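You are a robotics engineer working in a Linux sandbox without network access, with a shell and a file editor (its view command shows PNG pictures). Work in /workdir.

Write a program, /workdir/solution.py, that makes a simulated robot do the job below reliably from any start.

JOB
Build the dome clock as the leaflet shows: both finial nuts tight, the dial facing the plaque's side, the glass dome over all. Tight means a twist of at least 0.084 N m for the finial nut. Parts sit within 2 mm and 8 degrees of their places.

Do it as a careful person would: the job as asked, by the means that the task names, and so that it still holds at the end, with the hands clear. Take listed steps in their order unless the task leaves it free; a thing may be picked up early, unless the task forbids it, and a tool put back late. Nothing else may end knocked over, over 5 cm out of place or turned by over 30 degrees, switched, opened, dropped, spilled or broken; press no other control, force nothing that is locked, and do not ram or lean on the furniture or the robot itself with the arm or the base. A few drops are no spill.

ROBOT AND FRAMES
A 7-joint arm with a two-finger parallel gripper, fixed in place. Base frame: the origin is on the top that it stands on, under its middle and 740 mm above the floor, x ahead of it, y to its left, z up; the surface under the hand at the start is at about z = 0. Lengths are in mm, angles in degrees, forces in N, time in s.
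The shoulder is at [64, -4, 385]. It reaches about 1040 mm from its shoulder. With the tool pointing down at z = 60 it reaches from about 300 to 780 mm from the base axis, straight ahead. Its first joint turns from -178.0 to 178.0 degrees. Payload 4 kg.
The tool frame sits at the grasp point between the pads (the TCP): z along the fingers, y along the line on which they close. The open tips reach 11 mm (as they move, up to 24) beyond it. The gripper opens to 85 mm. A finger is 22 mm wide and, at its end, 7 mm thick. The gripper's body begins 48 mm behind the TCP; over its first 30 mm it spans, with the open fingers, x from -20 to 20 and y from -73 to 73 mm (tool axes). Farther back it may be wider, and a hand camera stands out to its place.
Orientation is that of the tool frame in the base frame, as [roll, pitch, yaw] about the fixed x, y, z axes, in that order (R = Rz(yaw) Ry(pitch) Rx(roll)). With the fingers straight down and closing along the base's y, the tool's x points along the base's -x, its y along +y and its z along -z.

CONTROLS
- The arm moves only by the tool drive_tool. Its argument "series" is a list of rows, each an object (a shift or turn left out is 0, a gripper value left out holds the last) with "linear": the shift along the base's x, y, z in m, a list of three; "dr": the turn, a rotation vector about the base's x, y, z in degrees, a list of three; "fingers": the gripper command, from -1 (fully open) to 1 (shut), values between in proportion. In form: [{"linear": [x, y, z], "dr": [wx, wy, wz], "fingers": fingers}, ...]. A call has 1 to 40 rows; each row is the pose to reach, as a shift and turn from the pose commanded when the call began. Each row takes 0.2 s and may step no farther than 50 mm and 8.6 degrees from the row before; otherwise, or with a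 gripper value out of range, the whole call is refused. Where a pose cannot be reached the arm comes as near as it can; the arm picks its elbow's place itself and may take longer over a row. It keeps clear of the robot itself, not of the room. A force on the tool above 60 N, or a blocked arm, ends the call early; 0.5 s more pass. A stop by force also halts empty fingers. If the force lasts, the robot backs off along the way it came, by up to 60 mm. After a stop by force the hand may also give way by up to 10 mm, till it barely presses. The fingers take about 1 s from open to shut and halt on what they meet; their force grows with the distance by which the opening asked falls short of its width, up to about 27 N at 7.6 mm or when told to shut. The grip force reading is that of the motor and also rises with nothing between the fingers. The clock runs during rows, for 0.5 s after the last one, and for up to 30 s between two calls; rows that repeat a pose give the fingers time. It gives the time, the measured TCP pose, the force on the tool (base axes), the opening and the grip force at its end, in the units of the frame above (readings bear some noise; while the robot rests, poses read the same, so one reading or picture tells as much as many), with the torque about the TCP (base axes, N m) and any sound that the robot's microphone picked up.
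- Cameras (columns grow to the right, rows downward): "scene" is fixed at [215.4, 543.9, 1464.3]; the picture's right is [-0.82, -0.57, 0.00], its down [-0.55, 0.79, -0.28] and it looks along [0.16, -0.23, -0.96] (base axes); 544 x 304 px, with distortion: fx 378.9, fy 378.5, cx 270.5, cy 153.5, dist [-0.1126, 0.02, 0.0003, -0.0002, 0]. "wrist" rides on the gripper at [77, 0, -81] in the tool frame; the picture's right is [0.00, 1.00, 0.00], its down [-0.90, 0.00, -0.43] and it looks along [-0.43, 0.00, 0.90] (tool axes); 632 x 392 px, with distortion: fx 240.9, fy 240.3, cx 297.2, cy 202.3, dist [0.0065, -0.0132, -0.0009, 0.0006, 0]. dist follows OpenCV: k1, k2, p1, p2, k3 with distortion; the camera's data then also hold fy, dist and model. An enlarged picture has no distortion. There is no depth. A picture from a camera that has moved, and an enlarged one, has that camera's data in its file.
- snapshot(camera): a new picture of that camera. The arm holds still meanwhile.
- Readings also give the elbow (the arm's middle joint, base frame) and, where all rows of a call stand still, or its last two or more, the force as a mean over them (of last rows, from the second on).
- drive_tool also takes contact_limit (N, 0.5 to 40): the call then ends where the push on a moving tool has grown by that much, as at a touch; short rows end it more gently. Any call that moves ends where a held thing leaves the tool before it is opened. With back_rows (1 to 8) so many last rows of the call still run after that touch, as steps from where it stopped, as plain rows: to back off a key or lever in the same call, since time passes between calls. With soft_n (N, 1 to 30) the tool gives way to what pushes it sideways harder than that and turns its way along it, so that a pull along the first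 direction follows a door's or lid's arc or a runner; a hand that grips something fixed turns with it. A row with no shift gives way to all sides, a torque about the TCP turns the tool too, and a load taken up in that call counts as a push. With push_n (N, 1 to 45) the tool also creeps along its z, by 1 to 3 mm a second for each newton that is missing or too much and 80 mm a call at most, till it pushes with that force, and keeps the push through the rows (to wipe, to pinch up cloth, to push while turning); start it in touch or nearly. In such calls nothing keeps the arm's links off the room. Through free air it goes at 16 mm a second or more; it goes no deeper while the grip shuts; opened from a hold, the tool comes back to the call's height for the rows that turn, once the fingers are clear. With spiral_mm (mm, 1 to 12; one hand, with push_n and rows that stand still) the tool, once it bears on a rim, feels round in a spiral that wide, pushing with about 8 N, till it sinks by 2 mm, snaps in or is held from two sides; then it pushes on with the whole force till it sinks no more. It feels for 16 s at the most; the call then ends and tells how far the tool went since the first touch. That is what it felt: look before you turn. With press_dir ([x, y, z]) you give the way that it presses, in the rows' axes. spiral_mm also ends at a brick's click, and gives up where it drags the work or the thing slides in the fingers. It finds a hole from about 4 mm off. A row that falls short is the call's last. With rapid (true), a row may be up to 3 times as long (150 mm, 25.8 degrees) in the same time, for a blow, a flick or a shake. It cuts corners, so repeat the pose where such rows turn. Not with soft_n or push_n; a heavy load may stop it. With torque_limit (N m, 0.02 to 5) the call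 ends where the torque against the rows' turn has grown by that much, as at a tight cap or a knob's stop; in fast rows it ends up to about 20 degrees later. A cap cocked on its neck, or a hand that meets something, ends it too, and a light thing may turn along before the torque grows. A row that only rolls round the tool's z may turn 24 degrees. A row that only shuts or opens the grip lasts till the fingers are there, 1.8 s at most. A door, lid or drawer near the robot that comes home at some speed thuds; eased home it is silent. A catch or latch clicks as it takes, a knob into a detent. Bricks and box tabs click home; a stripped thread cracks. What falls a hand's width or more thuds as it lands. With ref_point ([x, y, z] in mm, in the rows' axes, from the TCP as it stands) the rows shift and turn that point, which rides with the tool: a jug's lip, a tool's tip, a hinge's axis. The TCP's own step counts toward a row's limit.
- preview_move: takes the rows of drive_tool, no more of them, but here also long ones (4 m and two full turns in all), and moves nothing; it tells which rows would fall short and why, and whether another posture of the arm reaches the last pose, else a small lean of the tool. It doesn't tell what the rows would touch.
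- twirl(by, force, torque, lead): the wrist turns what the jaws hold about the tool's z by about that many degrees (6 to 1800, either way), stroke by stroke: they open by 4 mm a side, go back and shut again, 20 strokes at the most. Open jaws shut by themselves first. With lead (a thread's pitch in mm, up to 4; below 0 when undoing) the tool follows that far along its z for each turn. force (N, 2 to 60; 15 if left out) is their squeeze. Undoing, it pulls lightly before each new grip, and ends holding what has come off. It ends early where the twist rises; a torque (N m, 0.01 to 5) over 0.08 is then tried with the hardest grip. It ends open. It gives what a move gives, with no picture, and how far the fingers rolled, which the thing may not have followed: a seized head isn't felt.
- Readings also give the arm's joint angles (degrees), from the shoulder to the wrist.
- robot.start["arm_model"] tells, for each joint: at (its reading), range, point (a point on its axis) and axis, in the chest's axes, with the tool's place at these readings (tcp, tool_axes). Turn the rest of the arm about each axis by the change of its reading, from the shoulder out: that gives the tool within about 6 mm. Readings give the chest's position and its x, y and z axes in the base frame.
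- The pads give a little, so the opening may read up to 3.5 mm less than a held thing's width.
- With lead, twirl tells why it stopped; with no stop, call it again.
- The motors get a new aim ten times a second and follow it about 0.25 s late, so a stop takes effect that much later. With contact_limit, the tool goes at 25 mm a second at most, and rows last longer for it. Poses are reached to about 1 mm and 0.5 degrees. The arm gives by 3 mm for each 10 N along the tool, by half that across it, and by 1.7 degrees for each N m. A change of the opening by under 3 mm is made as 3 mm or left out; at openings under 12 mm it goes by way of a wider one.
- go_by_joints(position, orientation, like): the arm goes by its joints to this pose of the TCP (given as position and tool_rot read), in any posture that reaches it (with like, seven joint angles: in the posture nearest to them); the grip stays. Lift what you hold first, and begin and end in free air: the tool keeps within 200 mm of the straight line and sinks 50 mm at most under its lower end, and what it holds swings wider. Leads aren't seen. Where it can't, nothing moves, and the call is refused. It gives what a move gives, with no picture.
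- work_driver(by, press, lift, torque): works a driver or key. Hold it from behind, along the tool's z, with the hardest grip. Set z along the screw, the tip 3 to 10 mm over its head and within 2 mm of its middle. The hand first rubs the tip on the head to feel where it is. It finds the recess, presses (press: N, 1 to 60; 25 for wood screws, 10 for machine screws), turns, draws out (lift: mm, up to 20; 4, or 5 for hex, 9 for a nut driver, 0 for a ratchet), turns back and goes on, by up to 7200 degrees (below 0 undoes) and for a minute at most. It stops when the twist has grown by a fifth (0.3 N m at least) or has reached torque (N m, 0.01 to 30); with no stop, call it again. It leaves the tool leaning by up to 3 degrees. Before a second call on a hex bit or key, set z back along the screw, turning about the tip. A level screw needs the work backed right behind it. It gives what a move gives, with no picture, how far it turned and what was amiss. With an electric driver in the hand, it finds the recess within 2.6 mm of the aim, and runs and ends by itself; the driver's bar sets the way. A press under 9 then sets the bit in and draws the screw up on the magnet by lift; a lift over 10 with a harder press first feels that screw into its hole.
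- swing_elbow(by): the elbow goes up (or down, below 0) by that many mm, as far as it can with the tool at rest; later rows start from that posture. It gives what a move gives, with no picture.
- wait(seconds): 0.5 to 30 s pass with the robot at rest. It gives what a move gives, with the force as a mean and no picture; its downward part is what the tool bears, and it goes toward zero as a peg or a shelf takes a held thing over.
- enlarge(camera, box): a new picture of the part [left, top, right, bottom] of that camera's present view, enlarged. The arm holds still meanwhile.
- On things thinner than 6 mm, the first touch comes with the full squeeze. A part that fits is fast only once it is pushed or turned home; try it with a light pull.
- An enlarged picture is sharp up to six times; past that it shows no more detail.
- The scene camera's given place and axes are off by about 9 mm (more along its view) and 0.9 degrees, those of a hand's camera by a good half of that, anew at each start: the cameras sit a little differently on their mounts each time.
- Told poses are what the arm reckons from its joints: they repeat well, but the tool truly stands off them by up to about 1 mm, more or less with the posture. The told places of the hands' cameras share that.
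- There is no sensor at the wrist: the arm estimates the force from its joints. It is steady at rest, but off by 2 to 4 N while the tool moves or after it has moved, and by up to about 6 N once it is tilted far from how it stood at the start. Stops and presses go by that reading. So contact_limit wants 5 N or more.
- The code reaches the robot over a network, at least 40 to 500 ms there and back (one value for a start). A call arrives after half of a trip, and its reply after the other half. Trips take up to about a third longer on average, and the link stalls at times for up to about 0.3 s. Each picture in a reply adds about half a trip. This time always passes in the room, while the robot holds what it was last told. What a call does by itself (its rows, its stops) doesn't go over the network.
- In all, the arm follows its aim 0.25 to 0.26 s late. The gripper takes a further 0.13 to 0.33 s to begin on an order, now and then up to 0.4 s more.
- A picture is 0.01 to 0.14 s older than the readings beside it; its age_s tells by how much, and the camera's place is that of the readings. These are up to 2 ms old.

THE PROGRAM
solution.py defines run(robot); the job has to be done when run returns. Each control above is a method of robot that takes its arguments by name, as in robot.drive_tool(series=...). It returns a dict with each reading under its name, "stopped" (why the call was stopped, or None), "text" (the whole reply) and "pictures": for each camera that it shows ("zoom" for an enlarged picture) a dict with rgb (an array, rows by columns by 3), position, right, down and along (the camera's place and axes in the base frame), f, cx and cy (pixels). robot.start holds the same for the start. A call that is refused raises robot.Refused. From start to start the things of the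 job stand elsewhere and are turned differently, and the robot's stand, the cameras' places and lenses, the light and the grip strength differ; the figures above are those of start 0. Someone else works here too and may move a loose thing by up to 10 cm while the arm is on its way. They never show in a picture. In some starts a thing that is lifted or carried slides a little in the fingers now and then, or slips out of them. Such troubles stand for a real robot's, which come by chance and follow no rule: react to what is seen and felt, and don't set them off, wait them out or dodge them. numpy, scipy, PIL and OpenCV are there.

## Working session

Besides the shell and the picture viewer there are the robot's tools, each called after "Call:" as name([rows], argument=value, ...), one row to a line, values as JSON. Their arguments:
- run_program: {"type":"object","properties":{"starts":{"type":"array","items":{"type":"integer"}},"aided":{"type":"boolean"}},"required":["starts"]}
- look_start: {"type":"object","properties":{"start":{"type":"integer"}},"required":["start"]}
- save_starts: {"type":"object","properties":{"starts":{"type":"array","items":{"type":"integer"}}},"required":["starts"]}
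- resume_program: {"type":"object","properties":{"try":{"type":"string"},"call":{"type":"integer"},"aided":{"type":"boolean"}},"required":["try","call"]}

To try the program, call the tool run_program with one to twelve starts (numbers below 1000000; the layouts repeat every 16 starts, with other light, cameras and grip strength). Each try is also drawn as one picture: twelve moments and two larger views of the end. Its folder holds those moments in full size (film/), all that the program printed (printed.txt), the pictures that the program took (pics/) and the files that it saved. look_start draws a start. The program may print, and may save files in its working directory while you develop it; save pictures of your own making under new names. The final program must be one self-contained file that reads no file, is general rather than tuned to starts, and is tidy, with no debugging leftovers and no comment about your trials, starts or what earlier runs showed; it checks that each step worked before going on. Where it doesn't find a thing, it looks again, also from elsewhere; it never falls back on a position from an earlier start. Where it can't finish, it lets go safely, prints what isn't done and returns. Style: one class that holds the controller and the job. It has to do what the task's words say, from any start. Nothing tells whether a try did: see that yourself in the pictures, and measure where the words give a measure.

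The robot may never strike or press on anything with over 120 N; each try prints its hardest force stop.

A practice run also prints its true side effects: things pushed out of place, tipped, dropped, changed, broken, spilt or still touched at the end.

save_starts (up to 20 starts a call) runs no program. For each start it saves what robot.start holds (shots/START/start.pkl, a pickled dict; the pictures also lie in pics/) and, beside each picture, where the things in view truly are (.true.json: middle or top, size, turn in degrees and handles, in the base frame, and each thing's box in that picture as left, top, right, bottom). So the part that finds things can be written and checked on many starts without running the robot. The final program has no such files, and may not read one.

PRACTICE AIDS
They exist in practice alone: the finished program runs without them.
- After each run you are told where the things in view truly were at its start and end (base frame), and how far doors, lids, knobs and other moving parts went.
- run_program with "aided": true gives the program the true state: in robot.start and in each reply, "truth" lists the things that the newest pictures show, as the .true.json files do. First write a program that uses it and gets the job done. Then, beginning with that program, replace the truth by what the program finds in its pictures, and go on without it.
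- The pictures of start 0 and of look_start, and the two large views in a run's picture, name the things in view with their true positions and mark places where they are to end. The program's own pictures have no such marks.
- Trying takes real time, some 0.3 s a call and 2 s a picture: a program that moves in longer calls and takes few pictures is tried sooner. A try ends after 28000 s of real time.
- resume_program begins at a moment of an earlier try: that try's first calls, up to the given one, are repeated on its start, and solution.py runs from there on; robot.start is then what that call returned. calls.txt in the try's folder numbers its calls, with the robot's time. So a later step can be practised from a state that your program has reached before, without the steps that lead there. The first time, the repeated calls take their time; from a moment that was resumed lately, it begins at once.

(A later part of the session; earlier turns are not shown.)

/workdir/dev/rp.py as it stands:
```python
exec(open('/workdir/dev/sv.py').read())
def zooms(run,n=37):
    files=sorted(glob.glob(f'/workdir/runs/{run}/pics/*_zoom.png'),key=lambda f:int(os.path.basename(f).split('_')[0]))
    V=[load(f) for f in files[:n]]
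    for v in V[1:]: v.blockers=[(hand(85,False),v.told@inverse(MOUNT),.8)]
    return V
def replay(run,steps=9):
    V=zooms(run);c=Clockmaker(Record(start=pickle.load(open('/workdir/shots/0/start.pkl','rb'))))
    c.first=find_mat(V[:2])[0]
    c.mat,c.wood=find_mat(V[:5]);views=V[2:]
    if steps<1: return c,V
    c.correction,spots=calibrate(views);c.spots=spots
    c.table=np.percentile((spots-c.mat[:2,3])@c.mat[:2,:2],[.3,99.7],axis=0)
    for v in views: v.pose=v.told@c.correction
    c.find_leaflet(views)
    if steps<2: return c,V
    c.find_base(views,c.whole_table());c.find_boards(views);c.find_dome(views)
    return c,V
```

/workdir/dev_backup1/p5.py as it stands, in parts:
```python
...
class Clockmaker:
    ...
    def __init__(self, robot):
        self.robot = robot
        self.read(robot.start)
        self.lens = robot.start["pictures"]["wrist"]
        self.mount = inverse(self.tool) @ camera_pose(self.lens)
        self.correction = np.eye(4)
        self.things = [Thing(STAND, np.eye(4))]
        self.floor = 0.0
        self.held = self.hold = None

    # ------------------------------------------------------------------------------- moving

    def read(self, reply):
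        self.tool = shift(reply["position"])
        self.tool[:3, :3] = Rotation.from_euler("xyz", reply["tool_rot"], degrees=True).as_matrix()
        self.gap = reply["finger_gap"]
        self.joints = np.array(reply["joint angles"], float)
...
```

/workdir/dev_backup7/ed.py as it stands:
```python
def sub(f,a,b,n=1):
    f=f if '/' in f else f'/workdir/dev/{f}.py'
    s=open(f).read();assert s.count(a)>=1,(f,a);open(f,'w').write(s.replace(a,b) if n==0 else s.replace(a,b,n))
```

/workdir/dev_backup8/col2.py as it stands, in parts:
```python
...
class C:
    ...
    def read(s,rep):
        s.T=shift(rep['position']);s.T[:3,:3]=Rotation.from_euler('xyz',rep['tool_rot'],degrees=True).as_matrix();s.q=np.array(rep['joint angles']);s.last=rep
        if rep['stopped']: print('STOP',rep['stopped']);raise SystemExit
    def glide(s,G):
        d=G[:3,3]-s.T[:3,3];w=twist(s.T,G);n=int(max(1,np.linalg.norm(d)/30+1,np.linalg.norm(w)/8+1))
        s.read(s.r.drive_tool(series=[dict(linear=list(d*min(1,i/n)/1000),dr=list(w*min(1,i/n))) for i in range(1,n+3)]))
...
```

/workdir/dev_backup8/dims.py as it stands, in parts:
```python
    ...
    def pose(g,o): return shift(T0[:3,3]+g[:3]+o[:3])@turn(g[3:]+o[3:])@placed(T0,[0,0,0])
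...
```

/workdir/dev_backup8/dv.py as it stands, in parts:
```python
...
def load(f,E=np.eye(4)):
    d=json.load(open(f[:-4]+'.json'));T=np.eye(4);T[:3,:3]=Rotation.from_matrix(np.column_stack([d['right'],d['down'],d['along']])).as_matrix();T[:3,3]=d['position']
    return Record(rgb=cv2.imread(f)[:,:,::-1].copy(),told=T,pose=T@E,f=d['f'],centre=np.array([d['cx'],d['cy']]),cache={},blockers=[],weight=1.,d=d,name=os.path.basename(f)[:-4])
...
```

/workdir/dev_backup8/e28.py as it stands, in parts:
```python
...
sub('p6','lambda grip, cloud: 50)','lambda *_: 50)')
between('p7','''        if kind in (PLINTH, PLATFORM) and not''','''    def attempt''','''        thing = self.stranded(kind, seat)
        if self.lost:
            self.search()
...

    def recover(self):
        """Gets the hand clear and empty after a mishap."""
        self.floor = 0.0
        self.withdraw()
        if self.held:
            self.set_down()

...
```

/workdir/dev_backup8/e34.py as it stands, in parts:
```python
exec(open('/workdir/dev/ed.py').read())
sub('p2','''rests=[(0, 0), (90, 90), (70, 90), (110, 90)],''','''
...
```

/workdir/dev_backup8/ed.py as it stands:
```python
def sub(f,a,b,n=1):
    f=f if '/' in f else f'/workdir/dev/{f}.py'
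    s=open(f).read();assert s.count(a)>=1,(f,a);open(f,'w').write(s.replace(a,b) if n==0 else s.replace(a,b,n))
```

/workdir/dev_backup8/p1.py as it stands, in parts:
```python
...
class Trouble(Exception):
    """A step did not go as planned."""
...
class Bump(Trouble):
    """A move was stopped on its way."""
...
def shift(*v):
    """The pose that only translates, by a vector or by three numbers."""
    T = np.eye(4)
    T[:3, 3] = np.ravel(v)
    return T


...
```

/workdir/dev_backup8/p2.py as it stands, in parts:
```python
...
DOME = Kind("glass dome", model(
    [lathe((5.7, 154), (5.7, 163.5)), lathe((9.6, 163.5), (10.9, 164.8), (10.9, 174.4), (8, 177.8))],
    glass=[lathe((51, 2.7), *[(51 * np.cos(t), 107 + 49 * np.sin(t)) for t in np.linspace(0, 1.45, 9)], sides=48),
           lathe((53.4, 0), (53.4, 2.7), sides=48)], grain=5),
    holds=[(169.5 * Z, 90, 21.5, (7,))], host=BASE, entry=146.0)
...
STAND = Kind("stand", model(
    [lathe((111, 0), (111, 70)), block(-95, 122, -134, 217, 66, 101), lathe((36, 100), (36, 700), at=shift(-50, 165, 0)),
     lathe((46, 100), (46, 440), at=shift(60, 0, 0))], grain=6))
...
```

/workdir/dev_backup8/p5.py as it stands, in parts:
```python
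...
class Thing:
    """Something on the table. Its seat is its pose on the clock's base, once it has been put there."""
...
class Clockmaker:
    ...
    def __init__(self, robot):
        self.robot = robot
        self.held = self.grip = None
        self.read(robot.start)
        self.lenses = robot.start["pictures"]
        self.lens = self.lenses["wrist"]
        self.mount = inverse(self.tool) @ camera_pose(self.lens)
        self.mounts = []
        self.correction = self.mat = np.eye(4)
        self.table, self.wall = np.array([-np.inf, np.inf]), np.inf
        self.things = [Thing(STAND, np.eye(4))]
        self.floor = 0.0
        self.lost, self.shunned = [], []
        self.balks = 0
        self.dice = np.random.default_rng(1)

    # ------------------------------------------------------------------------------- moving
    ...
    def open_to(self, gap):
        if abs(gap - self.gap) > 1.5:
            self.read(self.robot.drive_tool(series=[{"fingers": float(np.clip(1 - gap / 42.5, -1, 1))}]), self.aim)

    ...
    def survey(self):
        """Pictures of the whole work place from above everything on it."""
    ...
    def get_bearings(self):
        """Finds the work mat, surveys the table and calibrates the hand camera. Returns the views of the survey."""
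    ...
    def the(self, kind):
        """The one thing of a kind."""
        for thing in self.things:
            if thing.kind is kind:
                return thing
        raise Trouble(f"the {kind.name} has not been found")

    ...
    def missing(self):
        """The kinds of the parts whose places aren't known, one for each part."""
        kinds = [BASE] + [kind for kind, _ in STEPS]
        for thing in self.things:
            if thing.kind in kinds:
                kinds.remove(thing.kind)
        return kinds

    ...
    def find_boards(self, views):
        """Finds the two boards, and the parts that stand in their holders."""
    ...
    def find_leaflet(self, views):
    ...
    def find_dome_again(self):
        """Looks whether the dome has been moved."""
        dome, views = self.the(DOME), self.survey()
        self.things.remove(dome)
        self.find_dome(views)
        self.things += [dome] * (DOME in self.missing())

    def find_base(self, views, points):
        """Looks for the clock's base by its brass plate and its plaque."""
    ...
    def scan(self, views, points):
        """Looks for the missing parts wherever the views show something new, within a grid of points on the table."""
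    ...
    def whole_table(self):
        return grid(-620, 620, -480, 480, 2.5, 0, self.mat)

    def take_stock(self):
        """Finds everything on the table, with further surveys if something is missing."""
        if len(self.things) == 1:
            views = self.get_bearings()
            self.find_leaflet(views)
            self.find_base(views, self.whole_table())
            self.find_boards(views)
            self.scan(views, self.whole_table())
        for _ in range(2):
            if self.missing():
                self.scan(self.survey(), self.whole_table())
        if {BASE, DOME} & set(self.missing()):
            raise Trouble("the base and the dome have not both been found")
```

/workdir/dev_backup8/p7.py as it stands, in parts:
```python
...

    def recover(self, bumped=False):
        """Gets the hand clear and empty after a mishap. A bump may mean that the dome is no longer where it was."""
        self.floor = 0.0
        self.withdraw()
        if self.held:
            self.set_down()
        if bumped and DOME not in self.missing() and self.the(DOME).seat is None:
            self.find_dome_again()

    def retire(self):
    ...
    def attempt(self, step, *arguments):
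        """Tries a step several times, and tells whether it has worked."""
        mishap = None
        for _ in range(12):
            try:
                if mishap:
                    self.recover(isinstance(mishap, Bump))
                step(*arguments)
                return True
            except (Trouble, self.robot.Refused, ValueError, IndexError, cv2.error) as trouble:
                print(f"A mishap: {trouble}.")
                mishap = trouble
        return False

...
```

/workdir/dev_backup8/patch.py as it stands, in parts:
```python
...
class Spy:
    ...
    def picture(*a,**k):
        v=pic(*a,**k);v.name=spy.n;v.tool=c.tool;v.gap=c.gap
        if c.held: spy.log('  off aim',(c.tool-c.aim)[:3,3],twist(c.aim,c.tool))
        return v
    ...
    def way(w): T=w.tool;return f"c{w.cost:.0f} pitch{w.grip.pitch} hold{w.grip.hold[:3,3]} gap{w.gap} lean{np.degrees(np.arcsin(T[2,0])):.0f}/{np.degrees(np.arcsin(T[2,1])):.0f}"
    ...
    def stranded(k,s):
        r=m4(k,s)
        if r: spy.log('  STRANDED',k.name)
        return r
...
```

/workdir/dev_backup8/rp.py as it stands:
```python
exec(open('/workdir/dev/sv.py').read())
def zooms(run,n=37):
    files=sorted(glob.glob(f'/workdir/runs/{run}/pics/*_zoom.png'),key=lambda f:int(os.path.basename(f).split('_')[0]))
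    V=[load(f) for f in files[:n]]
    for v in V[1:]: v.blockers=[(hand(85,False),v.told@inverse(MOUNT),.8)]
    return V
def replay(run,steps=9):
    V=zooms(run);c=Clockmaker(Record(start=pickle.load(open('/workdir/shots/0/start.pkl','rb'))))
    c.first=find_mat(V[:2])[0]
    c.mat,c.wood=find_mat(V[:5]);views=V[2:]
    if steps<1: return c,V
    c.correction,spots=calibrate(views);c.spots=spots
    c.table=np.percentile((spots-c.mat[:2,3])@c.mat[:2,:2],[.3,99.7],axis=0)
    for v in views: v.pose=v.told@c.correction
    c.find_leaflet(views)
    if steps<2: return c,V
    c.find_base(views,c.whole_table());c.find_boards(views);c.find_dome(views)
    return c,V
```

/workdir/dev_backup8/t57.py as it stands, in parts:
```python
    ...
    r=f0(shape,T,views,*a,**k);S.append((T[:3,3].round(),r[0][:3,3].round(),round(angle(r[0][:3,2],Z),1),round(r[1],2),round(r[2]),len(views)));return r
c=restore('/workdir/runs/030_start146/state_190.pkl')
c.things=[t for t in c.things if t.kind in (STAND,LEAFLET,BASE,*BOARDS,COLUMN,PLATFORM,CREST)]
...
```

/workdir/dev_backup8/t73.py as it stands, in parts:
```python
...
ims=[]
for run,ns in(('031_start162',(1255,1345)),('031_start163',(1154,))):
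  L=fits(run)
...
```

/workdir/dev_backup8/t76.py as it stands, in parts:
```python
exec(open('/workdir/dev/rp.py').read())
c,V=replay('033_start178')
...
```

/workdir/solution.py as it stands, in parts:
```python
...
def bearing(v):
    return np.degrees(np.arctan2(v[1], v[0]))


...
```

```bash
cd /workdir && ls runs/033_start178 && cat runs/033_start178/printed.txt | tail -20 && cat dev/t58.py && nproc && cat dev/p6.py
```

```text
calls.txt
film
film.png
pics
printed.txt
solution.py
A mishap: a move was stopped: it fell short.
A mishap: a move was stopped: it fell short.
A mishap: a move was stopped: it fell short.
A mishap: a move was stopped: it fell short.
A mishap: a move was stopped: it fell short.
A mishap: a move was stopped: the force on the tool passed its limit at 60 N (the readings are from after the stop); the commanded pose is now the measured one.
A mishap: a move was stopped: the force on the tool passed its limit at 60 N (the readings are from after the stop); the commanded pose is now the measured one.
A mishap: a move was stopped: it fell short.
A mishap: a move was stopped: the force on the tool passed its limit at 61 N (the readings are from after the stop); the commanded pose is now the measured one.
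A mishap: a move was stopped: it fell short.
A mishap: a move was stopped: it fell short.
A mishap: a move was stopped: it fell short.
Not fitted: guard cup, pendulum carrier, pendulum ball, pendulum ball, pendulum ball, pendulum ball, column plinth, column plinth, fluted column, fluted column, platform, finial nut, finial nut, movement, crest, glass dome.
exec(open('/workdir/dev/sv.py').read())
f0=fit
def fit(shape,T,views,*a,**k):
    r=f0(shape,T,views,*a,**k);S.append((shape,r[0],r[1],r[2],len(views)));return r
def report(tag,c):
    out=[]
    for kind in (DOME,BASE,LEFT_BOARD,RIGHT_BOARD,LEAFLET,COLUMN,PLATFORM,CREST):
        P=[t.pose for t in c.things if t.kind is kind];L=[s for s in S if s[0] is kind.shape]
        good=[s for s in L if any(s[1] is p for p in P)];bad=[s for s in L if all(np.linalg.norm((s[1]-p)[:2,3])>25 for p in P)]
        out.append(kind.name[:4]+' '+' '.join(f'{s[2]:.2f}/{s[3]:.0f}/{s[4]}' for s in good)+(f' (x {max(s[2] for s in bad):.2f} {max(s[3] for s in bad):.0f})' if bad else ''))
    print(tag,' | '.join(out),flush=True)
for s in range(16,32):
    c,d=offline(s);S=[];c.find_leaflet(d.views);c.find_base(d.views,c.whole_table());c.find_boards(d.views);c.find_dome(d.views);report(s,c)
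2

    def search(self):
        """Looks for the missing parts around the places where something was lost, and then all over the table."""
        while self.lost:
            place = self.lost.pop() * [1, 1, 0]
            if self.missing() and DOME not in self.missing():
                self.withdraw()
                self.open_to(85)
                self.floor = LOOSE_TOP
                views = self.look(place, 150, 4, 22, 400, but=self.things)
                self.scan(views, grid(-170, 170, -170, 170, 2.5, 0, shift(place)))
                if self.missing() and np.linalg.norm(place - self.the(BASE).pose[:3, 3]) < 130:
                    self.scan_clock()
        if self.missing():
            self.withdraw()
            self.open_to(85)
            self.scan(self.survey(), self.whole_table())
        if self.missing():
            self.scan_clock()

    def lose(self, thing):
        """Forgets where a thing is, but not where to begin the search for it."""
        self.things.remove(thing)
        self.lost.append(carry(thing.pose, thing.kind.shape.middle))

    def loose(self, kind):
        """A loose part of a kind, after a search if need be: one that lies on the clock, else the nearest."""
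        if not any(thing.kind is kind and thing.seat is None for thing in self.things):
            self.search()
        for thing in sorted(self.things, key=lambda thing: (self.support(thing.pose[:3, 3]) < PLATE_TOP,
                                                            np.linalg.norm(thing.pose[:3, 3] - self.tool[:3, 3]))):
            if thing.kind is kind and thing.seat is None:
                return thing
        raise Trouble(f"no {kind.name} was found")

    def note(self, thing, pose):
        """Notes a new pose of a thing; what is seated on it goes along."""
        change, thing.pose = pose @ inverse(thing.pose), pose
        for other in self.things:
            if other.seat is not None and other.kind.host is thing.kind:
                self.note(other, change @ other.pose)

    def refit(self, thing, views, reach, slack, enough=SEEN):
        """Corrects the pose of a thing by some views, and tells whether they show it."""
        slack = (*slack[:5], slack[5] if thing.kind.period else 0.01)
        others = self.others(thing) + ([(self.held.kind.shape, self.tool @ self.grip.hold, 1.0)] if self.held else [])

        def settle(T):
            return fit(thing.kind.shape, T, views, others, np.geomspace(reach, 0.2, 5), slack)

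        pose, share, length = settle(thing.pose)
        if share < 0.4 and reach >= 2:
            rivals = [settle(shift(1.3 * reach * heading(degrees)) @ thing.pose) for degrees in range(0, 360, 45)]
            rival = max(rivals, key=lambda result: result[1] * result[2])
            if rival[1] > max(0.3, share + 0.08):
                pose, share, length = rival
        seen = share > enough and length > 10
        if seen:
            self.note(thing, pose)
        return seen

    # ------------------------------------------------------------------------------- planning

    def access(self, kind, grip, pose, cloud, rise):
        """How hard it is to have the hand on a thing at a pose and to rise from there, with the opening to use."""
        tool = pose @ inverse(grip.hold)
        joints, awkward = posture(tool, self.joints)
        best = Record(cost=np.inf)
        if joints is None or posture(shift(Z * rise) @ tool, joints)[0] is None or not passes(*limbs(joints)[:2], cloud):
            return best
        own = carry(pose, kind.shape.cloud)
        if kind is NUT and pose[2, 3] > 80:
            awkward += abs(joints[6] - STROKE / 2)
        for penalty, play, margin in ((30, 6, 1), (12, 9, 2), (0, 9, 4)):
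            gap = max(grip.width + play, 13)
            margin -= 0.8 * (grip is self.grip)  # what is in the hand never lies there quite as planned
            if not (all(self.clear(tool, opening, cloud, margin, 1.0) for opening in (gap, grip.width))
                    and not touches(hand(round(gap)), tool, own, 1.0, 1.0)):
                break
            best = Record(cost=penalty + 0.3 * awkward + self.misgivings(tool), tool=tool, pose=pose, gap=gap, grip=grip)
        return best

    def goal(self, kind, seat):
        """The pose in which a part is to sit, given its seat on the base."""
        host = self.the(kind.host)
        return host.pose @ inverse(host.seat) @ seat

    def placing(self, kind, grip, seat, cloud):
        """The best way to put a part, held with some grip, on its seat, and from how high it has to drop there."""
        best = Record(cost=np.inf)
        if kind is NUT and not coaxial(grip) or angle(grip.hold[:3, 2], -Z) > 62:
            return best
        for drop in kind.drops:
            for pose in kind.variants(shift(Z * drop) @ self.goal(kind, seat)) if 3 * drop < best.cost else ():
                way = self.access(kind, grip, pose, cloud, kind.entry + 25)
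                way.cost, way.drop = way.cost + 3 * drop, drop
                best = min(best, way, key=lambda way: way.cost)
        return best

    def choose_grip(self, thing, estimate, outlook, rough=False):
        """The best way to pick a thing up. What follows is judged by a quick estimate and by a thorough outlook."""
        kind, cloud = thing.kind, self.obstacles(but=[thing])
        poses = np.array([thing.pose] if rough else kind.variants(thing.pose))
        options = []
        for grip in rough_grips(thing) if rough else grips(kind):
            bound = grip.cost + estimate(grip)
            tools = poses @ inverse(grip.hold)
            bottoms = (tools[:, 2, :3] @ hand(round(grip.width)).corners.T).min(axis=1) + tools[:, 2, 3]
            above = (bottoms > self.support(thing.pose[:3, 3], -8) + 1) & (tools[:, 2, 2] < -0.3) & (bound < np.inf)
            options += [(bound + 30 * abs(tools[i, 2, 1]) + self.dice.random(), grip, poses[i]) for i in np.nonzero(above)[0]]
        best, outlooks = Record(cost=np.inf), {}
        for bound, grip, pose in sorted(options, key=lambda option: option[0]):
            if bound > best.cost - 15 or len(outlooks) > 40:
                break
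            if outlooks.get(id(grip), 0) < np.inf:
                way = self.access(kind, grip, pose, cloud, 50)
                if bound + way.cost < best.cost:
                    if id(grip) not in outlooks:
                        outlooks[id(grip)] = outlook(grip, cloud)
                    way.cost += bound + outlooks[id(grip)]
                    best = min(best, way, key=lambda way: way.cost)
        return best

    def hindrance(self, points, but=()):
        """How much the hand would be hindered in handling a part from all sides at each of some places on the table."""
        out, cloud = np.linalg.norm((points - SHOULDER)[:, :2], axis=1), self.obstacles(but)[::4]
        space = np.min([(cdist(points[:, :2], part[:, :2]) - 0.7 * np.minimum(part[:, 2], 150)).min(axis=1)
                        for part in np.array_split(cloud, 40)], axis=0)
        space = np.minimum(space, self.wall - carry(inverse(self.mat), points)[:, 1] - 105)
        awkward = 0.25 * np.abs(out - 450) + 0.8 * np.maximum(bearing((points - SHOULDER).T) - 55, 0)
        return np.where(self.over_table(points, -70) & (out > 330) & (out < 640), awkward + np.maximum(90 - space, 0), np.inf)

    def free_spots(self):
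        """Places on the table with room all around and not far from the hand, the best first."""
        points = grid(-100, 700, -600, 700, 20).reshape(-1, 3)
        far = np.linalg.norm(points - self.tool[:3, 3], axis=1)
        return points[np.argsort(self.hindrance(points) + 0.06 * far + 10 * self.dice.random(len(points)))]

    # ------------------------------------------------------------------------------- handling

    def stereo(self, place, size):
        """Close views of a place from where the hand is and, if there is room, from a little to the side before."""
        here, cloud, views = self.aim, self.obstacles(), []
        for side in SIDES:
            aside = shift(Z * 15) @ here @ shift(0, 45 * side, 0)
            if all(self.clear(shift(Z * 15) @ here @ shift(0, step * side, 0), self.gap, cloud, 5, 5, self.grip)
                   for step in (9, 18, 27, 36, 45)) and posture(aside, self.joints)[0] is not None:
                self.rise(15)
                self.check(self.glide(aside))
                views.append(self.close_up(place, size))
                self.check(self.glide(shift(Z * 15) @ here))
                self.check(self.glide(here))
                break
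        return views + [self.close_up(place, size)]

    def grasp(self, thing, way):
        """Closes the fingers on a thing, after a last look at where it is, unless something hides it by then."""
        if way.cost == np.inf:
            raise Trouble(f"the hand cannot get at the {thing.kind.name}")
        kind, grip, thing.pose = thing.kind, way.grip, way.pose
        self.withdraw()
        self.open_to(way.gap)
        self.travel(shift(Z * 25) @ way.tool)
        middle = carry(thing.pose, kind.shape.middle)
        views = self.stereo(middle, kind.shape.radius + 6)
        level = np.abs(thing.pose[2, 1:3]).max() > 0.9998
        seen = self.refit(thing, views, 2.5, (3, 3, 0.7, 0.1, 0.1, 5) if level or kind is BALL else (3, 3, 1, 4, 4, 4))
        if not seen and best_views(views, middle, self.others(thing)):
            self.lose(thing)
            raise Trouble(f"the {kind.name} is no longer where it was")
        tool = thing.pose @ inverse(grip.hold)
        tool[2, 3] = max(tool[2, 3], way.tool[2, 3] - 0.5)
        self.check(self.lower(shift(Z * 15) @ tool, 5))
        self.check(self.lower(tool, 3))
        ground = self.support(thing.pose[:3, 3])
        if kind in (CREST, PLATFORM) and carry(thing.pose, grip.point)[2] < ground + 6:  # a thin plate that lies flat
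            self.check(self.glide(shift(Z * (ground - 1.2 - lowest(hand(round(grip.width)), tool))) @ tool, 1))
        self.open_to(0)
        if not max(grip.least, EMPTY) < self.gap < grip.width + 2.5:
            self.shunned.append(tool)
            self.lose(thing)
            self.let_go(way.gap)
            raise Trouble(f"the fingers missed the {kind.name}")
        self.held, self.grip = thing, Record(hold=inverse(self.tool) @ thing.pose, width=grip.width)

    def pick(self, thing, way):
        self.grasp(thing, way)
        self.rise(22, 4)
        self.sight_held()

    def sight_held(self):
        """Measures how the held thing lies in the hand, where it may have slid. Returns the view."""
        kind, expected = self.held.kind, self.tool @ self.grip.hold
        view = self.close_up(carry(expected, kind.shape.middle) - 4 * Z, kind.shape.radius + 10)
        pitch = 0.01 if kind is BALL else 1.0

        def settle(T, play):
            return fit(kind.shape, T, [view], self.others(), np.geomspace(0.6 + play / 3, 0.2, 5),
                       (play, 0.6, play, 0.5 * pitch, 4 * play * pitch, 0.5 * pitch), expected, axes=self.tool[:3, :3])

        pose, share, length = settle(expected, 0.7)
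        if share < 0.4 or np.linalg.norm(pose[:3, 3] - expected[:3, 3]) > 1.5:
            pivot = self.tool @ shift(Z * (fingertip(self.grip.width) - 4))
            starts = [pivot @ shift(x, 0, z) @ turn(Y, tilt) @ inverse(pivot) @ expected
                      for x, z, tilt in product((0, 4, -4), (0, 4, -4, 8), (0,) if kind is BALL else (0, 12, -12))]
            pose, share, length = max((settle(T, 5) for T in starts), key=lambda result: result[1] * result[2])
        if share < SEEN or length < 5:
            raise Trouble(f"the {kind.name} is not seen in the fingers")
        self.grip.hold = inverse(self.tool) @ pose
        return view

    def let_go(self, gap):
        """Opens the fingers and rises clear of what they held."""
        self.held = self.grip = None
        self.open_to(gap)
        self.rise(25, 5)

    def resting_place(self):
        """The best way to put the held thing on a free spot, as upright as the hand can.

        A crest that is held flat goes on a post instead, where the hand can take it at a slant.
        """
        kind, cloud = self.held.kind, self.obstacles()
        costs, heights = releases(kind, self.grip)
        flat = kind is CREST and costs.min() < 130
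        spots = [carry(self.the(LEFT_BOARD).pose, PEDESTAL)] if flat else self.free_spots()[:40:3]
        turning = {towards: abs(wrap(towards - bearing(self.tool[:3, 0]))) / 12 + 12 * self.dice.random()
                   for towards in range(0, 360, 20)}
        best = Record(cost=np.inf)
        for i in np.argsort(costs)[:2 if flat else 30]:
            for rank, spot in enumerate(spots):
                for towards in turning if costs[i] + 4 * rank < best.cost - 25 else ():
                    pose = pointing(towards, LEANS[i], Z * (heights[i] + self.support(spot))) @ self.grip.hold
                    pose = shift(spot - carry(pose, kind.shape.middle) * [1, 1, 0]) @ pose
                    way = self.access(kind, self.grip, pose, cloud, 50)
                    way.cost, way.spot = way.cost + costs[i] + 4 * rank + turning[towards], spot
                    if flat and way.cost < best.cost:
                        way.cost += self.choose_grip(Thing(kind, pose), lambda grip: 3 * abs(grip.pitch), lambda *_: 0).cost
                    best = min(best, way, key=lambda way: way.cost)
        if best.cost == np.inf:
            raise Trouble(f"there is no place to set the {kind.name} down")
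        return best

    def set_down(self):
        """Sets the held thing down and sees how it came to rest."""
        thing, kind, way = self.held, self.held.kind, self.resting_place()
        self.travel(shift(Z * 15) @ way.tool)
        self.lower(way.tool, 2)
        self.let_go(way.gap + 4)
        self.withdraw()
        self.open_to(85)
        if kind is not DOME:
            self.things.remove(thing)
            self.floor = LOOSE_TOP
            thing = self.identify(way.spot, [kind])
            self.floor = 0.0
        if thing:
            thing.staged = True
        else:
            self.lost.append(way.spot)
            self.search()

    def examine_ball(self, ball):
        """Looks all around a ball for its hole. One that shows no hole stands on it."""
        self.open_to(85)
        middle = carry(ball.pose, 7.5 * Z)
        views = self.look(middle, 12, 2, 35, 135, but=[ball]) + self.look(middle, 12, 6, 75, 135, but=[ball])
        if not self.refit(ball, views, 1.5, (2, 2, 0.7, 0.01, 0.01, 0.01)):
            self.lose(ball)
            raise Trouble("the ball is no longer where it was")
        middle = carry(ball.pose, 7.5 * Z)
        hole, plainness = find_hole(ball.pose, views, self.others(ball))
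        ball.pose = shift(middle) @ swing(-Z, hole if plainness > 12 else -Z) @ shift(-7.5 * Z)

    def staging(self, thing):
        """The best way to pick a thing up in order to set it down elsewhere."""
        for rough in (False, True):
            way = self.choose_grip(thing, lambda grip: releases(thing.kind, grip)[0].min(), lambda *_: 50, rough)
            if way.cost < np.inf:
                break
        return way

    def make_room(self, thing):
        """Sets aside a loose part that keeps the hand from a thing."""
        options = []
        for other in list(self.things):
            distance = np.linalg.norm(other.pose[:2, 3] - thing.pose[:2, 3])
            if other is not thing and other.kind.holds and other.seat is None and distance < 260:
                self.things.remove(other)
                helps = self.staging(thing).cost < np.inf
                self.things.append(other)
                if helps or distance < 45 + other.kind.shape.radius and not other.staged:
                    options.append((distance - 300 * helps, other))
        for _, other in sorted(options, key=lambda option: option[0]):
            way = self.staging(other)
            if way.cost < np.inf:
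                self.pick(other, way)
                return self.set_down()
        raise Trouble(f"the hand cannot get at the {thing.kind.name}")

    def fetch(self, kind, seat):
        """Takes a part of a kind with a grip that serves to put it on its seat, by way of a free spot if need be."""
        for _ in range(6):
            thing = self.loose(kind)
            if kind is BALL and (thing.staged or self.hindrance(thing.pose[None, :3, 3], [thing])[0] < 35):
                thing.staged = True
                self.examine_ball(thing)
            upright = angle(thing.pose[:3, 2], Z) < 3 and (kind is not BALL or thing.staged)
            direct = staging = Record(cost=np.inf)
            if upright or kind in (CARRIER, CREST, DOME):
                direct = self.choose_grip(thing, lambda grip: 0.4 * abs(grip.pitch),
                                          lambda grip, cloud: self.placing(kind, grip, seat, cloud).cost)
            if direct.cost > 70 and not (thing.staged and direct.cost < np.inf):
                staging = self.staging(thing)
            if min(direct.cost, staging.cost) == np.inf:
                self.make_room(thing)
                continue
            self.pick(thing, direct if direct.cost < staging.cost else staging)
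            if direct.cost < staging.cost:
                return thing
            self.set_down()
        raise Trouble(f"the {kind.name} could not be turned upright")
```

```bash
cd /workdir && grep -n "Bump\|MAST" dev/*.py | grep -v "^dev/e[0-9]\|^dev/t[0-9]" ; grep -n "class Trouble" -A14 dev/p1.py; python3 - <<'EOF'
import pickle,glob
for f in sorted(glob.glob('/workdir/shots/*/start.pkl')):
    s=pickle.load(open(f,'rb'));print(f.split('/')[-2],s['position'],s['joint angles'][0],end=' | ')
EOF
sed -n 286,312p dev/p5.py; cat dev/prod.sh dev/mk.sh
```

```text
dev/p1.py:36:class Bump(Trouble):
dev/p2.py:138:MAST = 86.0  # beyond this angle of the first joint the upper arm nears the mast on the robot's stand
dev/p2.py:170:    return np.r_[np.abs(q) - RANGES, q[0] - MAST, 15 - q[3]]
dev/p5.py:259:            raise Bump(f"a move was stopped: {stopped}")
dev/p5.py:343:        away = shift(SHOULDER) @ turn(Z, min(MAST - 15 - self.joints[0], 0)) @ shift(-SHOULDER)
dev/p7.py:180:                    self.recover(isinstance(mishap, Bump))
28:class Trouble(Exception):
29-    """A step did not go as planned."""
30-
31-
32-class NoWay(Trouble):
33-    """The arm has no clear way to a pose."""
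34-
35-
36-class Bump(Trouble):
37-    """A move was stopped on its way."""
38-
39-
40-# ---------------------------------------------------------------------------------------- poses
41-
42-def unit(v):
0 [378.1, 390.8, 330.2] 46.0 | 1 [543.1, 24.1, 327.1] -28.7 | 10 [186.5, 405.7, 371.5] 69.5 | 11 [522.3, -150.8, 365.8] 11.1 | 12 [-42.8, 418.0, 297.4] 92.9 | 13 [220.9, 403.1, 355.6] 63.7 | 14 [447.8, 307.8, 318.6] 29.0 | 15 [538.8, 74.7, 297.7] -23.3 | 2 [107.9, 413.5, 328.3] 77.9 | 3 [285.4, 361.7, 381.4] 54.8 | 4 [388.6, 373.8, 279.5] 43.2 | 5 [471.5, -270.0, 333.6] -19.9 | 6 [486.4, 15.5, 369.0] -43.2 | 7 [537.3, 138.7, 296.5] -9.5 | 8 [506.0, 283.5, 304.5] 24.7 | 9 [540.8, 55.9, 364.6] -23.9 | 
    def look(self, place, size, count, slant, distance, but=(), seen=()):
        """Enlarged views of a place from several sides, if possible at a slant from the vertical and at a distance."""
        cloud, others = self.obstacles(), self.others(*but)
        target = place + size / 3 * np.array([[0, 0, 0], X, -X, Y, -Y])
        options = []
        for towards, lean, farther in product(range(0, 360, 15), range(-40, 61, 10), (1, 1.25, 1.6)):
            T = pointing(towards, lean)
            sight = T[:3, :3] @ SIGHT
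            T = placed(T, place - farther * distance * sight - T[:3, :3] @ self.mount[:3, 3])
            cost = abs(angle(sight, -Z) - slant) + 30 * (farther - 1) + 0.2 * max(lean, 0)
            if cost < 60:
                joints, awkward = posture(T, self.joints)
                options += [(cost + 0.3 * awkward, T, sight, joints)] * (joints is not None)
        views, apart, failures = [], 1.6 * slant * np.sin(np.pi / max(count, 3)), 0
        while options and len(views) < count and failures < 8:
            sights = [place - view.pose[:3, 3] for view in [*seen, *views]]
            options.sort(key=lambda o: -o[0] - 0.03 * np.abs(o[3] - self.joints).sum() - self.misgivings(o[1])
                         - sum(max(0.0, apart - angle(o[2], sight)) for sight in sights))
            while options:
                _, T, _, _ = options.pop()
                eye = carry(T, self.mount[:3, 3])
                if (self.clear(T, self.gap, cloud, grip=self.grip)
                        and not any(hidden(target, eye, shape, at).sum() > 1 for shape, at, _ in others)):
                    if self.reach(T):
                        views.append(self.close_up(place, size))
                    else:
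#!/bin/bash
cd /workdir; python3 - <<'P'
import re
s='\n'.join(open(f'dev/{p}.py').read() for p in 'p1 p2 p3 p4 p4b p5 p6 p7'.split())+'\n\ndef run(robot):\n    Clockmaker(robot).build()\n'
s=re.sub(r'\n{3,}(?=    )','\n\n',s)
s=re.sub(r'\n{2,}(?=# -----|def |class |@lru)',lambda m:'\n\n\n',s)
s=re.sub(r'(\n# -----.*)\n{3}',r'\1\n\n',s)
open('solution.py','w').write(s)
P
python3 -m py_compile solution.py; OMP_NUM_THREADS=1 python3 dev/smoke.py; wc -l solution.py
#!/bin/bash
# usage: mk.sh [state.pkl] [extra.py]
cd /workdir; { cat dev/p1.py dev/p2.py dev/p3.py dev/p4.py dev/p4b.py dev/p5.py dev/p6.py dev/p7.py dev/patch.py; echo "RESUME='$1'"; [ -n "$2" ] && cat $2; } > solution.py; python3 -m py_compile solution.py
OMP_NUM_THREADS=1 python3 dev/smoke.py
```

```bash
cd /workdir && cat > dev/e48.py <<'EOF'
exec(open('/workdir/dev/ed.py').read())
sub('p1','''class Bump(Trouble):
    """A move was stopped on its way."""


''','')
sub('p5','''            raise Bump(f"a move was stopped: {stopped}")''','''            self.bumped = True
            raise Trouble(f"a move was stopped: {stopped}")''')
sub('p5','''        self.correction = self.mat = np.eye(4)
        self.table, self.wall = np.array([-np.inf, np.inf]), np.inf
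        self.things = [Thing(STAND, np.eye(4))]
        self.floor = 0.0
        self.lost, self.shunned = [], []
        self.balks = 0
        self.dice = np.random.default_rng(1)
''','''        self.correction = np.eye(4)
        self.floor = 0.0
        self.shunned, self.balks = [], 0
        self.dice = np.random.default_rng(1)
        self.forget()

    def forget(self):
        """Starts with no knowledge of the work place."""
        self.mat, self.table, self.wall = np.eye(4), np.array([-np.inf, np.inf]), np.inf
        self.things, self.lost, self.bumped = [Thing(STAND, np.eye(4))], [], False
''')
sub('p5','''        self.open_to(85)
        wide = [self.picture(camera="scene"), self.picture()]
''','''        if self.aim[2, 3] < 270:
            self.glide(shift(Z * (300 - self.aim[2, 3])) @ self.aim)
        self.open_to(85)
        wide = [self.picture(camera="scene"), self.picture()]
''')
sub('p5','''        if len(self.things) == 1:
            views = self.get_bearings()
            self.find_leaflet(views)
            self.find_base(views, self.whole_table())
            self.find_boards(views)
            self.scan(views, self.whole_table())
''','''        self.forget()
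        views = self.get_bearings()
        self.find_leaflet(views)
        self.find_base(views, self.whole_table())
        self.find_boards(views)
        self.scan(views, self.whole_table())
''')
sub('p5','''        """Looks whether the dome has been moved."""
        dome, views = self.the(DOME), self.survey()
''','''        """Looks whether the dome has been moved, which a bump may mean."""
        self.bumped = False
        dome, views = self.the(DOME), self.survey()
''')
sub('p7','''    def recover(self, bumped=False):
        """Gets the hand clear and empty after a mishap. A bump may mean that the dome is no longer where it was."""''','''    def recover(self):
        """Gets the hand clear and empty after a mishap."""''')
sub('p7','''        if bumped and DOME not in self.missing() and self.the(DOME).seat is None:
            self.find_dome_again()
''','')
sub('p7','''        thing = self.stranded(kind, seat)
        if self.lost:''','''        if self.bumped and DOME not in self.missing():
            self.find_dome_again()
        thing = self.stranded(kind, seat)
        if self.lost:''')
sub('p7','''        mishap = None
        for _ in range(12):
            try:
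                if mishap:
                    self.recover(isinstance(mishap, Bump))
''','''        for setbacks in range(12):
            try:
                if setbacks:
                    self.recover()
''')
sub('p7','''                print(f"A mishap: {trouble}.")
                mishap = trouble
''','''                print(f"A mishap: {trouble}.")
''')
EOF
python3 dev/e48.py && grep -n "Bump\|recover\|attempt" dev/patch.py dev/x_*.py dev/smoke.py; cat dev/smoke.py; cat dev/patch.py | head -120
```

```text
dev/patch.py:78:    for n in('set_down','tighten','recover','survey','take_stock','square_carrier','search','examine_ball','find_clock','make_room','scan_clock','find_dome_again','work_free'): wrapm(n,lambda *a:'')
dev/patch.py:116:    if c.held or c.lost: c.attempt(c.recover)
dev/patch.py:117:    while steps and c.attempt(c.assemble,*steps[0]): steps.pop(0)
dev/patch.py:118:    c.attempt(c.retire);print('left',len(steps))
dev/x_drop.py:3:    if not c.attempt(c.take_stock): return
dev/x_drop.py:25:                if f: c.recover();get(*a)
dev/x_drop.py:49:            tries(lambda k:c.recover(),kind)
dev/x_drop2.py:37:    if c.held or c.lost: c.attempt(c.recover)
dev/x_drop2.py:38:    while steps and c.attempt(c.assemble,*steps[0]): steps.pop(0)
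dev/x_drop2.py:39:    c.attempt(c.retire);print('left',len(steps))
dev/x_one.py:4:    if c.held or c.lost: c.attempt(c.recover)
dev/x_one.py:5:    print(c.attempt(c.assemble,*steps[0]))
dev/x_plate.py:24:    if c.held or c.lost: c.attempt(c.recover)
dev/x_plate.py:25:    while steps and c.attempt(c.assemble,*steps[0]): steps.pop(0)
dev/x_plate.py:26:    c.attempt(c.retire);print('left',len(steps))
import ast,builtins,pickle,runpy,sys,types
src=open('/workdir/solution.py').read();G=runpy.run_path('/workdir/solution.py');tree=ast.parse(src)
r=types.SimpleNamespace(start=pickle.load(open('/workdir/shots/0/start.pkl','rb')));c=G['Clockmaker'](r)
import symtable
def walk(t):
    for s in t.get_symbols():
        if t.get_name()!="top" and s.is_global() and s.is_referenced() and s.get_name() not in G and not hasattr(builtins,s.get_name()): print('undefined',s.get_name(),'in',t.get_name())
    for ch in t.get_children(): walk(ch)
walk(symtable.symtable(src,'s','exec'))
cls=[n for n in tree.body if isinstance(n,ast.ClassDef) and n.name=='Clockmaker'][0]
at=[n for n in ast.walk(cls) if isinstance(n,ast.Attribute) and isinstance(n.value,ast.Name) and n.value.id=='self']
st={n.attr for n in at if isinstance(n.ctx,ast.Store)}
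for a in {n.attr for n in at}-st:
    if not hasattr(c,a): print('no attribute',a)

import pickle,time,sys,traceback
np.set_printoptions(suppress=True,precision=2,linewidth=170)
ALL=[BASE,CUP,CARRIER,BALL,PLINTH,COLUMN,PLATFORM,NUT,MOVEMENT,CREST,DOME,LEFT_BOARD,RIGHT_BOARD,LEAFLET,STAND];KN={k.name:k for k in ALL}
class Spy:
    def __init__(s,robot): s.r=robot;s.n=0;s.start=robot.start;s.Refused=robot.Refused;s.truth={};s.f=open('log.txt','w',buffering=1);s.last=None;s.known={}
    def log(s,*a): print(f'[{s.n}]',*a,file=s.f)
    def __getattr__(s,name):
        def call(**k):
            s.n+=1
            try: r=getattr(s.r,name)(**k)
            except s.Refused as e: s.log(name,'REFUSED',e,np.round(k.get('like',0)),np.round(k.get('position',0)),'from',s.c.joints.round());raise
            if 'truth' in r:
                s.truth=r['truth']
                for t in s.truth:
                    old=s.known.setdefault(t['name'],[]);p=np.array(t['centre'],float)
                    if not any(np.linalg.norm(p-o)<10 for o in old) and not(s.c.held and np.linalg.norm(p-s.c.held.pose[:3,3])<330 and s.c.held.kind.name.split()[-1] in t['name']):
                        if s.n>60: s.log('  NEWPOS',t['name'],p,'tilt',t['tilt'],'nearest old',min([int(np.linalg.norm(p-o)) for o in old],default=-1),'tool',s.c.tool[:3,3].round())
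                        old.append(p)
            if 'position' in r:
                s.last=r;extra={a:b for a,b in k.items() if a not in('series','position','orientation','like')}
                s.log(' .',name[:5],len(k.get('series',[])),extra or '',r['position'],r['tool_rot'],'F',r['contact_force'],'g',r['finger_gap'],'q',[round(x) for x in r['joint angles']],'t',r['clock'],*(['STOP',r['stopped']] if r['stopped'] else []),*[f'{a}={r[a]}' for a in r if 'sound' in a or 'heard' in a])
                if name not in('drive_tool','go_by_joints') or r['stopped']: s.log('   TEXT',r['text'][:700].replace('\n',' | '))
            return r
        return call
def state(c):
    return dict(things=[(t.kind.name,t.pose.copy(),t.seat,t.staged) for t in c.things],held=c.things.index(c.held) if c.held in c.things else None,grip=c.grip and dict(vars(c.grip)),
        tool=c.tool,gap=c.gap,**{a:getattr(c,a,None) for a in('correction','mat','wood','table','mount','wall','aim','floor','lost','joints')})
def instrument(c,spy):
    G=globals();out=open('fits.pkl','wb')
    class LOG:
        def append(e): pickle.dump(e,out);out.flush()
    pic=c.picture
    def picture(*a,**k):
        v=pic(*a,**k);v.name=spy.n;v.tool=c.tool;v.gap=c.gap
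        if c.held: spy.log('  off aim',(c.tool-c.aim)[:3,3],twist(c.aim,c.tool))
        return v
    c.picture=picture
    PNG=set()
    def pv(v):
        png=None if v.name in PNG else cv2.imencode('.png',v.rgb)[1];PNG.add(v.name)
        return dict(png=png,name=v.name,pose=v.pose,told=v.told,f=v.f,centre=v.centre,tool=v.tool,gap=v.gap)
    f0=G['fit'];f1=G['recognise'];f2=G['find_hole']
    def fit(shape,T,views,*a,**k):
        r=f0(shape,T,views,*a,**k);who=sys._getframe(1).f_code.co_name
        if who=='settle' and sys._getframe(2).f_code.co_name=='refit':
            fr=sys._getframe(2);who='refit' if T is fr.f_locals['thing'].pose else 'rival'
            if who=='rival' and r[1]>.3: spy.log('    rival',r[0][:3,3]-fr.f_locals['thing'].pose[:3,3],f'share {r[1]:.2f} len {r[2]:.0f}')
        if who in('refit','settle'):
            kind=[x for x in ALL if x.shape is shape][0];d=r[0][:3,3]-T[:3,3];w=twist(T,r[0])
            if who=='settle': d=d@c.tool[:3,:3];w=w@c.tool[:3,:3]
            if who=='settle' and sys._getframe(2).f_code.co_name!='sight_held': return r
            spy.log('  fit',who,kind.name,[v.name for v in views],'d',d,'w',w,f'share {r[1]:.2f} len {r[2]:.0f}')
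            s=state(c);LOG.append(dict(n=spy.n,who=who,kind=kind.name,prior=T,pose=r[0],share=r[1],views=[pv(v) for v in views],state=s,truth=spy.truth))
        return r
    def recognise(guesses,hints,views,*a):
        r=f1(guesses,hints,views,*a);L=sys._getframe(1).f_locals;kinds=L.get('kinds') or list(dict.fromkeys(c.missing()))
        spots=L.get('spots') or [L['spot']+Z*h for h in {float(c.support(L['spot'],12*s)) for s in SIDES}]
        spy.log('  recognise',[v.name for v in views],r and f'{r.kind.name} {carry(r.pose,r.kind.shape.middle)} tilt {angle(r.pose[:3,2],Z):.0f} share {r.share:.2f}')
        s=state(c);LOG.append(dict(n=spy.n,who='recognise',kinds=[k.name for k in kinds],spots=spots,kind=r and r.kind.name,pose=r and r.pose,views=[pv(v) for v in views],state=s,truth=spy.truth))
        return r
    def find_hole(ball,views,others):
        r=f2(ball,views,others);tr=[t['tilt'] for t in spy.truth if 'ball' in t['name'] and np.linalg.norm(t['centre']-ball[:3,3])<14]
        spy.log('  hole',f'tilt {angle(r[0],-Z):.0f} az {bearing(r[0]):.0f} score {r[1]:.1f} truth',tr)
        s=state(c);LOG.append(dict(n=spy.n,who='hole',kind=BALL.name,pose=ball,views=[pv(v) for v in views],state=s,truth=spy.truth))
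        return r
    G.update(fit=fit,recognise=recognise,find_hole=find_hole)
    def wrapm(name,show):
        m=getattr(c,name)
        def w(*a,**k):
            if name in('assemble','insert','tighten','set_down','search','examine_ball'): pickle.dump(dict(state(c),lenses=c.lenses),open(f'state_{spy.n}.pkl','wb'))
            spy.log('==',name,show(*a),f'cpu {time.process_time():.0f}')
            try: return m(*a,**k)
            except Trouble as e: spy.log('!! TROUBLE in',name,e);raise
        setattr(c,name,w)
    def way(w): T=w.tool;return f"c{w.cost:.0f} pitch{w.grip.pitch} hold{w.grip.hold[:3,3]} gap{w.gap} lean{np.degrees(np.arcsin(T[2,0])):.0f}/{np.degrees(np.arcsin(T[2,1])):.0f}"
    wrapm('assemble',lambda k,s:k.name);wrapm('pick',lambda t,w:f'{t.kind.name} {t.pose[:3,3]} tilt {angle(t.pose[:3,2],Z):.0f} '+way(w));wrapm('insert',lambda s:c.held.kind.name)
    for n in('set_down','tighten','recover','survey','take_stock','square_carrier','search','examine_ball','find_clock','make_room','scan_clock','find_dome_again','work_free'): wrapm(n,lambda *a:'')
    m1=c.detour;m2=c.follow;m3=c.sight_fingers;m4=c.stranded
    def detour(*a): r=m1(*a);spy.log('  DETOUR',r and len(r),len(a[0]),len(a[1]));return r
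    def follow(*a):
        r=m2(*a)
        if not r: spy.log('  SETBACK')
        return r
    def sight_fingers(v): a=c.correction;m3(v);spy.log('  FINGERS',(c.mount@c.correction-c.mount@a)[:3,3])
    def stranded(k,s):
        r=m4(k,s)
        if r: spy.log('  STRANDED',k.name)
        return r
    c.detour,c.follow,c.sight_fingers,c.stranded=detour,follow,sight_fingers,stranded
    m0=c.confirm
    def confirm(t,seat):
        try: m0(t,seat)
        finally: g=t.kind.nearest(c.goal(t.kind,seat),t.pose);spy.log('  SEATED',t.kind.name,t.seat is not None,carry(t.pose,t.kind.shape.middle)-carry(g,t.kind.shape.middle),twist(g,t.pose))
    c.confirm=confirm
    return LOG
def run(robot):
    spy=Spy(robot)
    if RESUME:
        s=pickle.load(open(RESUME,'rb'));spy.start=dict(robot.start,pictures=s['lenses']);spy.n=int(RESUME.split('_')[-1][:-4])
    c=spy.c=Clockmaker(spy)
    if RESUME:
        for a in('correction','mat','wood','table','mount','wall','aim'): setattr(c,a,s[a])
        c.wood=tuple(c.wood);c.things=[];c.lost=s.get('lost') or []
        for n,T,seat,st in s['things']: t=Thing(KN[n],T);t.seat=seat;t.staged=st;c.things.append(t)
        if s['held'] is not None: c.held=c.things[s['held']];c.grip=Record(**s['grip'])
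    LOG=instrument(c,spy)
    try: main(c)
    except SystemExit: pass
    except Exception: traceback.print_exc(file=sys.stdout)
    for t in spy.truth: spy.log('END',t['name'],t['centre'],t['yaw'],t['tilt'])
    import resource;print('MB',resource.getrusage(0).ru_maxrss//1024,'calls',spy.n,'cpu',round(time.process_time()))
def main(c):
    if not RESUME: return c.build()
    steps=STEPS[len(c.clock())-1:]
    if c.held or c.lost: c.attempt(c.recover)
    while steps and c.attempt(c.assemble,*steps[0]): steps.pop(0)
    c.attempt(c.retire);print('left',len(steps))
```

```bash
cd /workdir && cat > dev/t79.py <<'EOF'
exec(open('/workdir/dev/rp.py').read())
for r in ('033_start178','030_start146','031_start162'):
    c,V=replay(r)
    print(r,'mat',c.mat[:3,3],bearing(c.mat[:3,0]),'table',c.table.round().tolist(),'wall',c.wall)
    for t in c.things: print('  ',t.kind.name,t.pose[:3,3].round(),round(bearing(t.pose[:3,0])))
EOF
python3 dev/t79.py; bash dev/prod.sh; cp solution.py prod_v2.py
```

```text
033_start178 mat [300. 350.   0.] -90.00000000000001 table [[-518.0, -349.0], [566.0, 342.0]] wall 381.8671658673852
   stand [0. 0. 0.] 0
   leaflet [484. 376.  -0.] -91
   base [306. 370.   0.] -166
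   pendulum board [334. 612.   0.] -98
   fluted column [425. 645.   9.] -99
   fluted column [414. 570.   9.] -99
   movement board [314. 186.   0.] -89
   platform [284. 186.  19.] -89
   crest [344. 144.  20.] -89
   glass dome [327.  -8.   0.] -92
030_start146 mat [301.06 342.95   0.  ] -90.37693786621095 table [[-494.0, -346.0], [567.0, 334.0]] wall 374.3705202210457
   stand [0. 0. 0.] 0
   leaflet [479. 345.  -0.] -91
   base [304. 368.  -0.] -166
   pendulum board [332. 608.  -0.] -98
   fluted column [422. 642.   9.] -94
   fluted column [411. 568.   9.] -86
   movement board [312. 185.   0.] -89
   platform [282. 185.  19.] -89
   crest [342. 143.  20.] -90
   glass dome [325.  -8.  -0.] -101
031_start162 mat [302.5 357.5   0. ] -90.00000000000001 table [[-621.0, -391.0], [561.0, 339.0]] wall 379.0912477580904
   stand [0. 0. 0.] 0
   leaflet [484. 376.  -0.] -91
   base [306. 369.   0.] -166
   pendulum board [333. 611.  -0.] -98
   fluted column [425. 643.   9.] -88
   fluted column [413. 569.   9.] -106
   movement board [314. 185.   0.] -89
   platform [284. 185.  19.] -89
   crest [344. 141.  20.] -89
   glass dome [327. -10.   0.] -94
2048 solution.py
```

```bash
cd /workdir && for s in 171 172 174 175 176 177 179 180 181 182 183; do echo "== $s: $(wc -l < runs/033_start$s/calls.txt) calls; $(tail -1 runs/033_start$s/calls.txt | cut -c1-100)"; cat runs/033_start$s/printed.txt; done; head -20 runs/033_start182/calls.txt
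```

```text
== 171: 2412 calls; 2412 5116.0 s drive_tool
A mishap: the pendulum ball slipped out of the fingers.
A mishap: the pendulum ball slipped out of the fingers.
A mishap: the finial nut is no longer where it was.
A mishap: the crest does not go on.
A mishap: the crest slipped out of the fingers.
The clock is built.
== 172: 1481 calls; 1481 3326.2 s drive_tool
A mishap: the finial nut is no longer where it was.
The clock is built.
== 174: 1166 calls; 1166 2370.4 s drive_tool
The clock is built.
== 175: 1166 calls; 1166 2773.2 s drive_tool
The clock is built.
== 176: 1330 calls; 1330 2733.9 s drive_tool
The clock is built.
== 177: 1413 calls; 1413 2910.4 s drive_tool
The clock is built.
== 179: 1365 calls; 1365 2949.1 s drive_tool
A mishap: the pendulum carrier slipped out of the fingers.
A mishap: the ball is no longer where it was.
A mishap: the crest slipped out of the fingers.
The clock is built.
== 180: 1648 calls; 1648 3146.1 s drive_tool
A mishap: the finial nut slipped out of the fingers.
A mishap: the finial nut does not go on.
The clock is built.
== 181: 1419 calls; 1419 2817.2 s drive_tool
The clock is built.
== 182: 2410 calls; 2410 4979.8 s drive_tool
A mishap: the guard cup slipped out of the fingers.
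A mishap: the pendulum ball is no longer where it was.
A mishap: the pendulum ball slipped out of the fingers.
A mishap: the pendulum ball slipped out of the fingers.
A mishap: the pendulum ball slipped out of the fingers.
The clock is built.
== 183: 1236 calls; 1236 2654.3 s drive_tool
The clock is built.
1 0.1 s enlarge
2 0.3 s enlarge
3 1.8 s drive_tool
4 4.7 s go_by_joints
5 6.0 s drive_tool
6 6.1 s enlarge
7 10.1 s go_by_joints
8 13.8 s go_by_joints
9 15.1 s drive_tool
10 15.2 s enlarge
11 19.2 s go_by_joints
12 23.0 s go_by_joints
13 24.2 s drive_tool
14 24.4 s enlarge
15 27.2 s go_by_joints
16 28.4 s drive_tool
17 28.5 s enlarge
18 28.7 s enlarge
19 28.9 s enlarge
20 29.1 s enlarge
```

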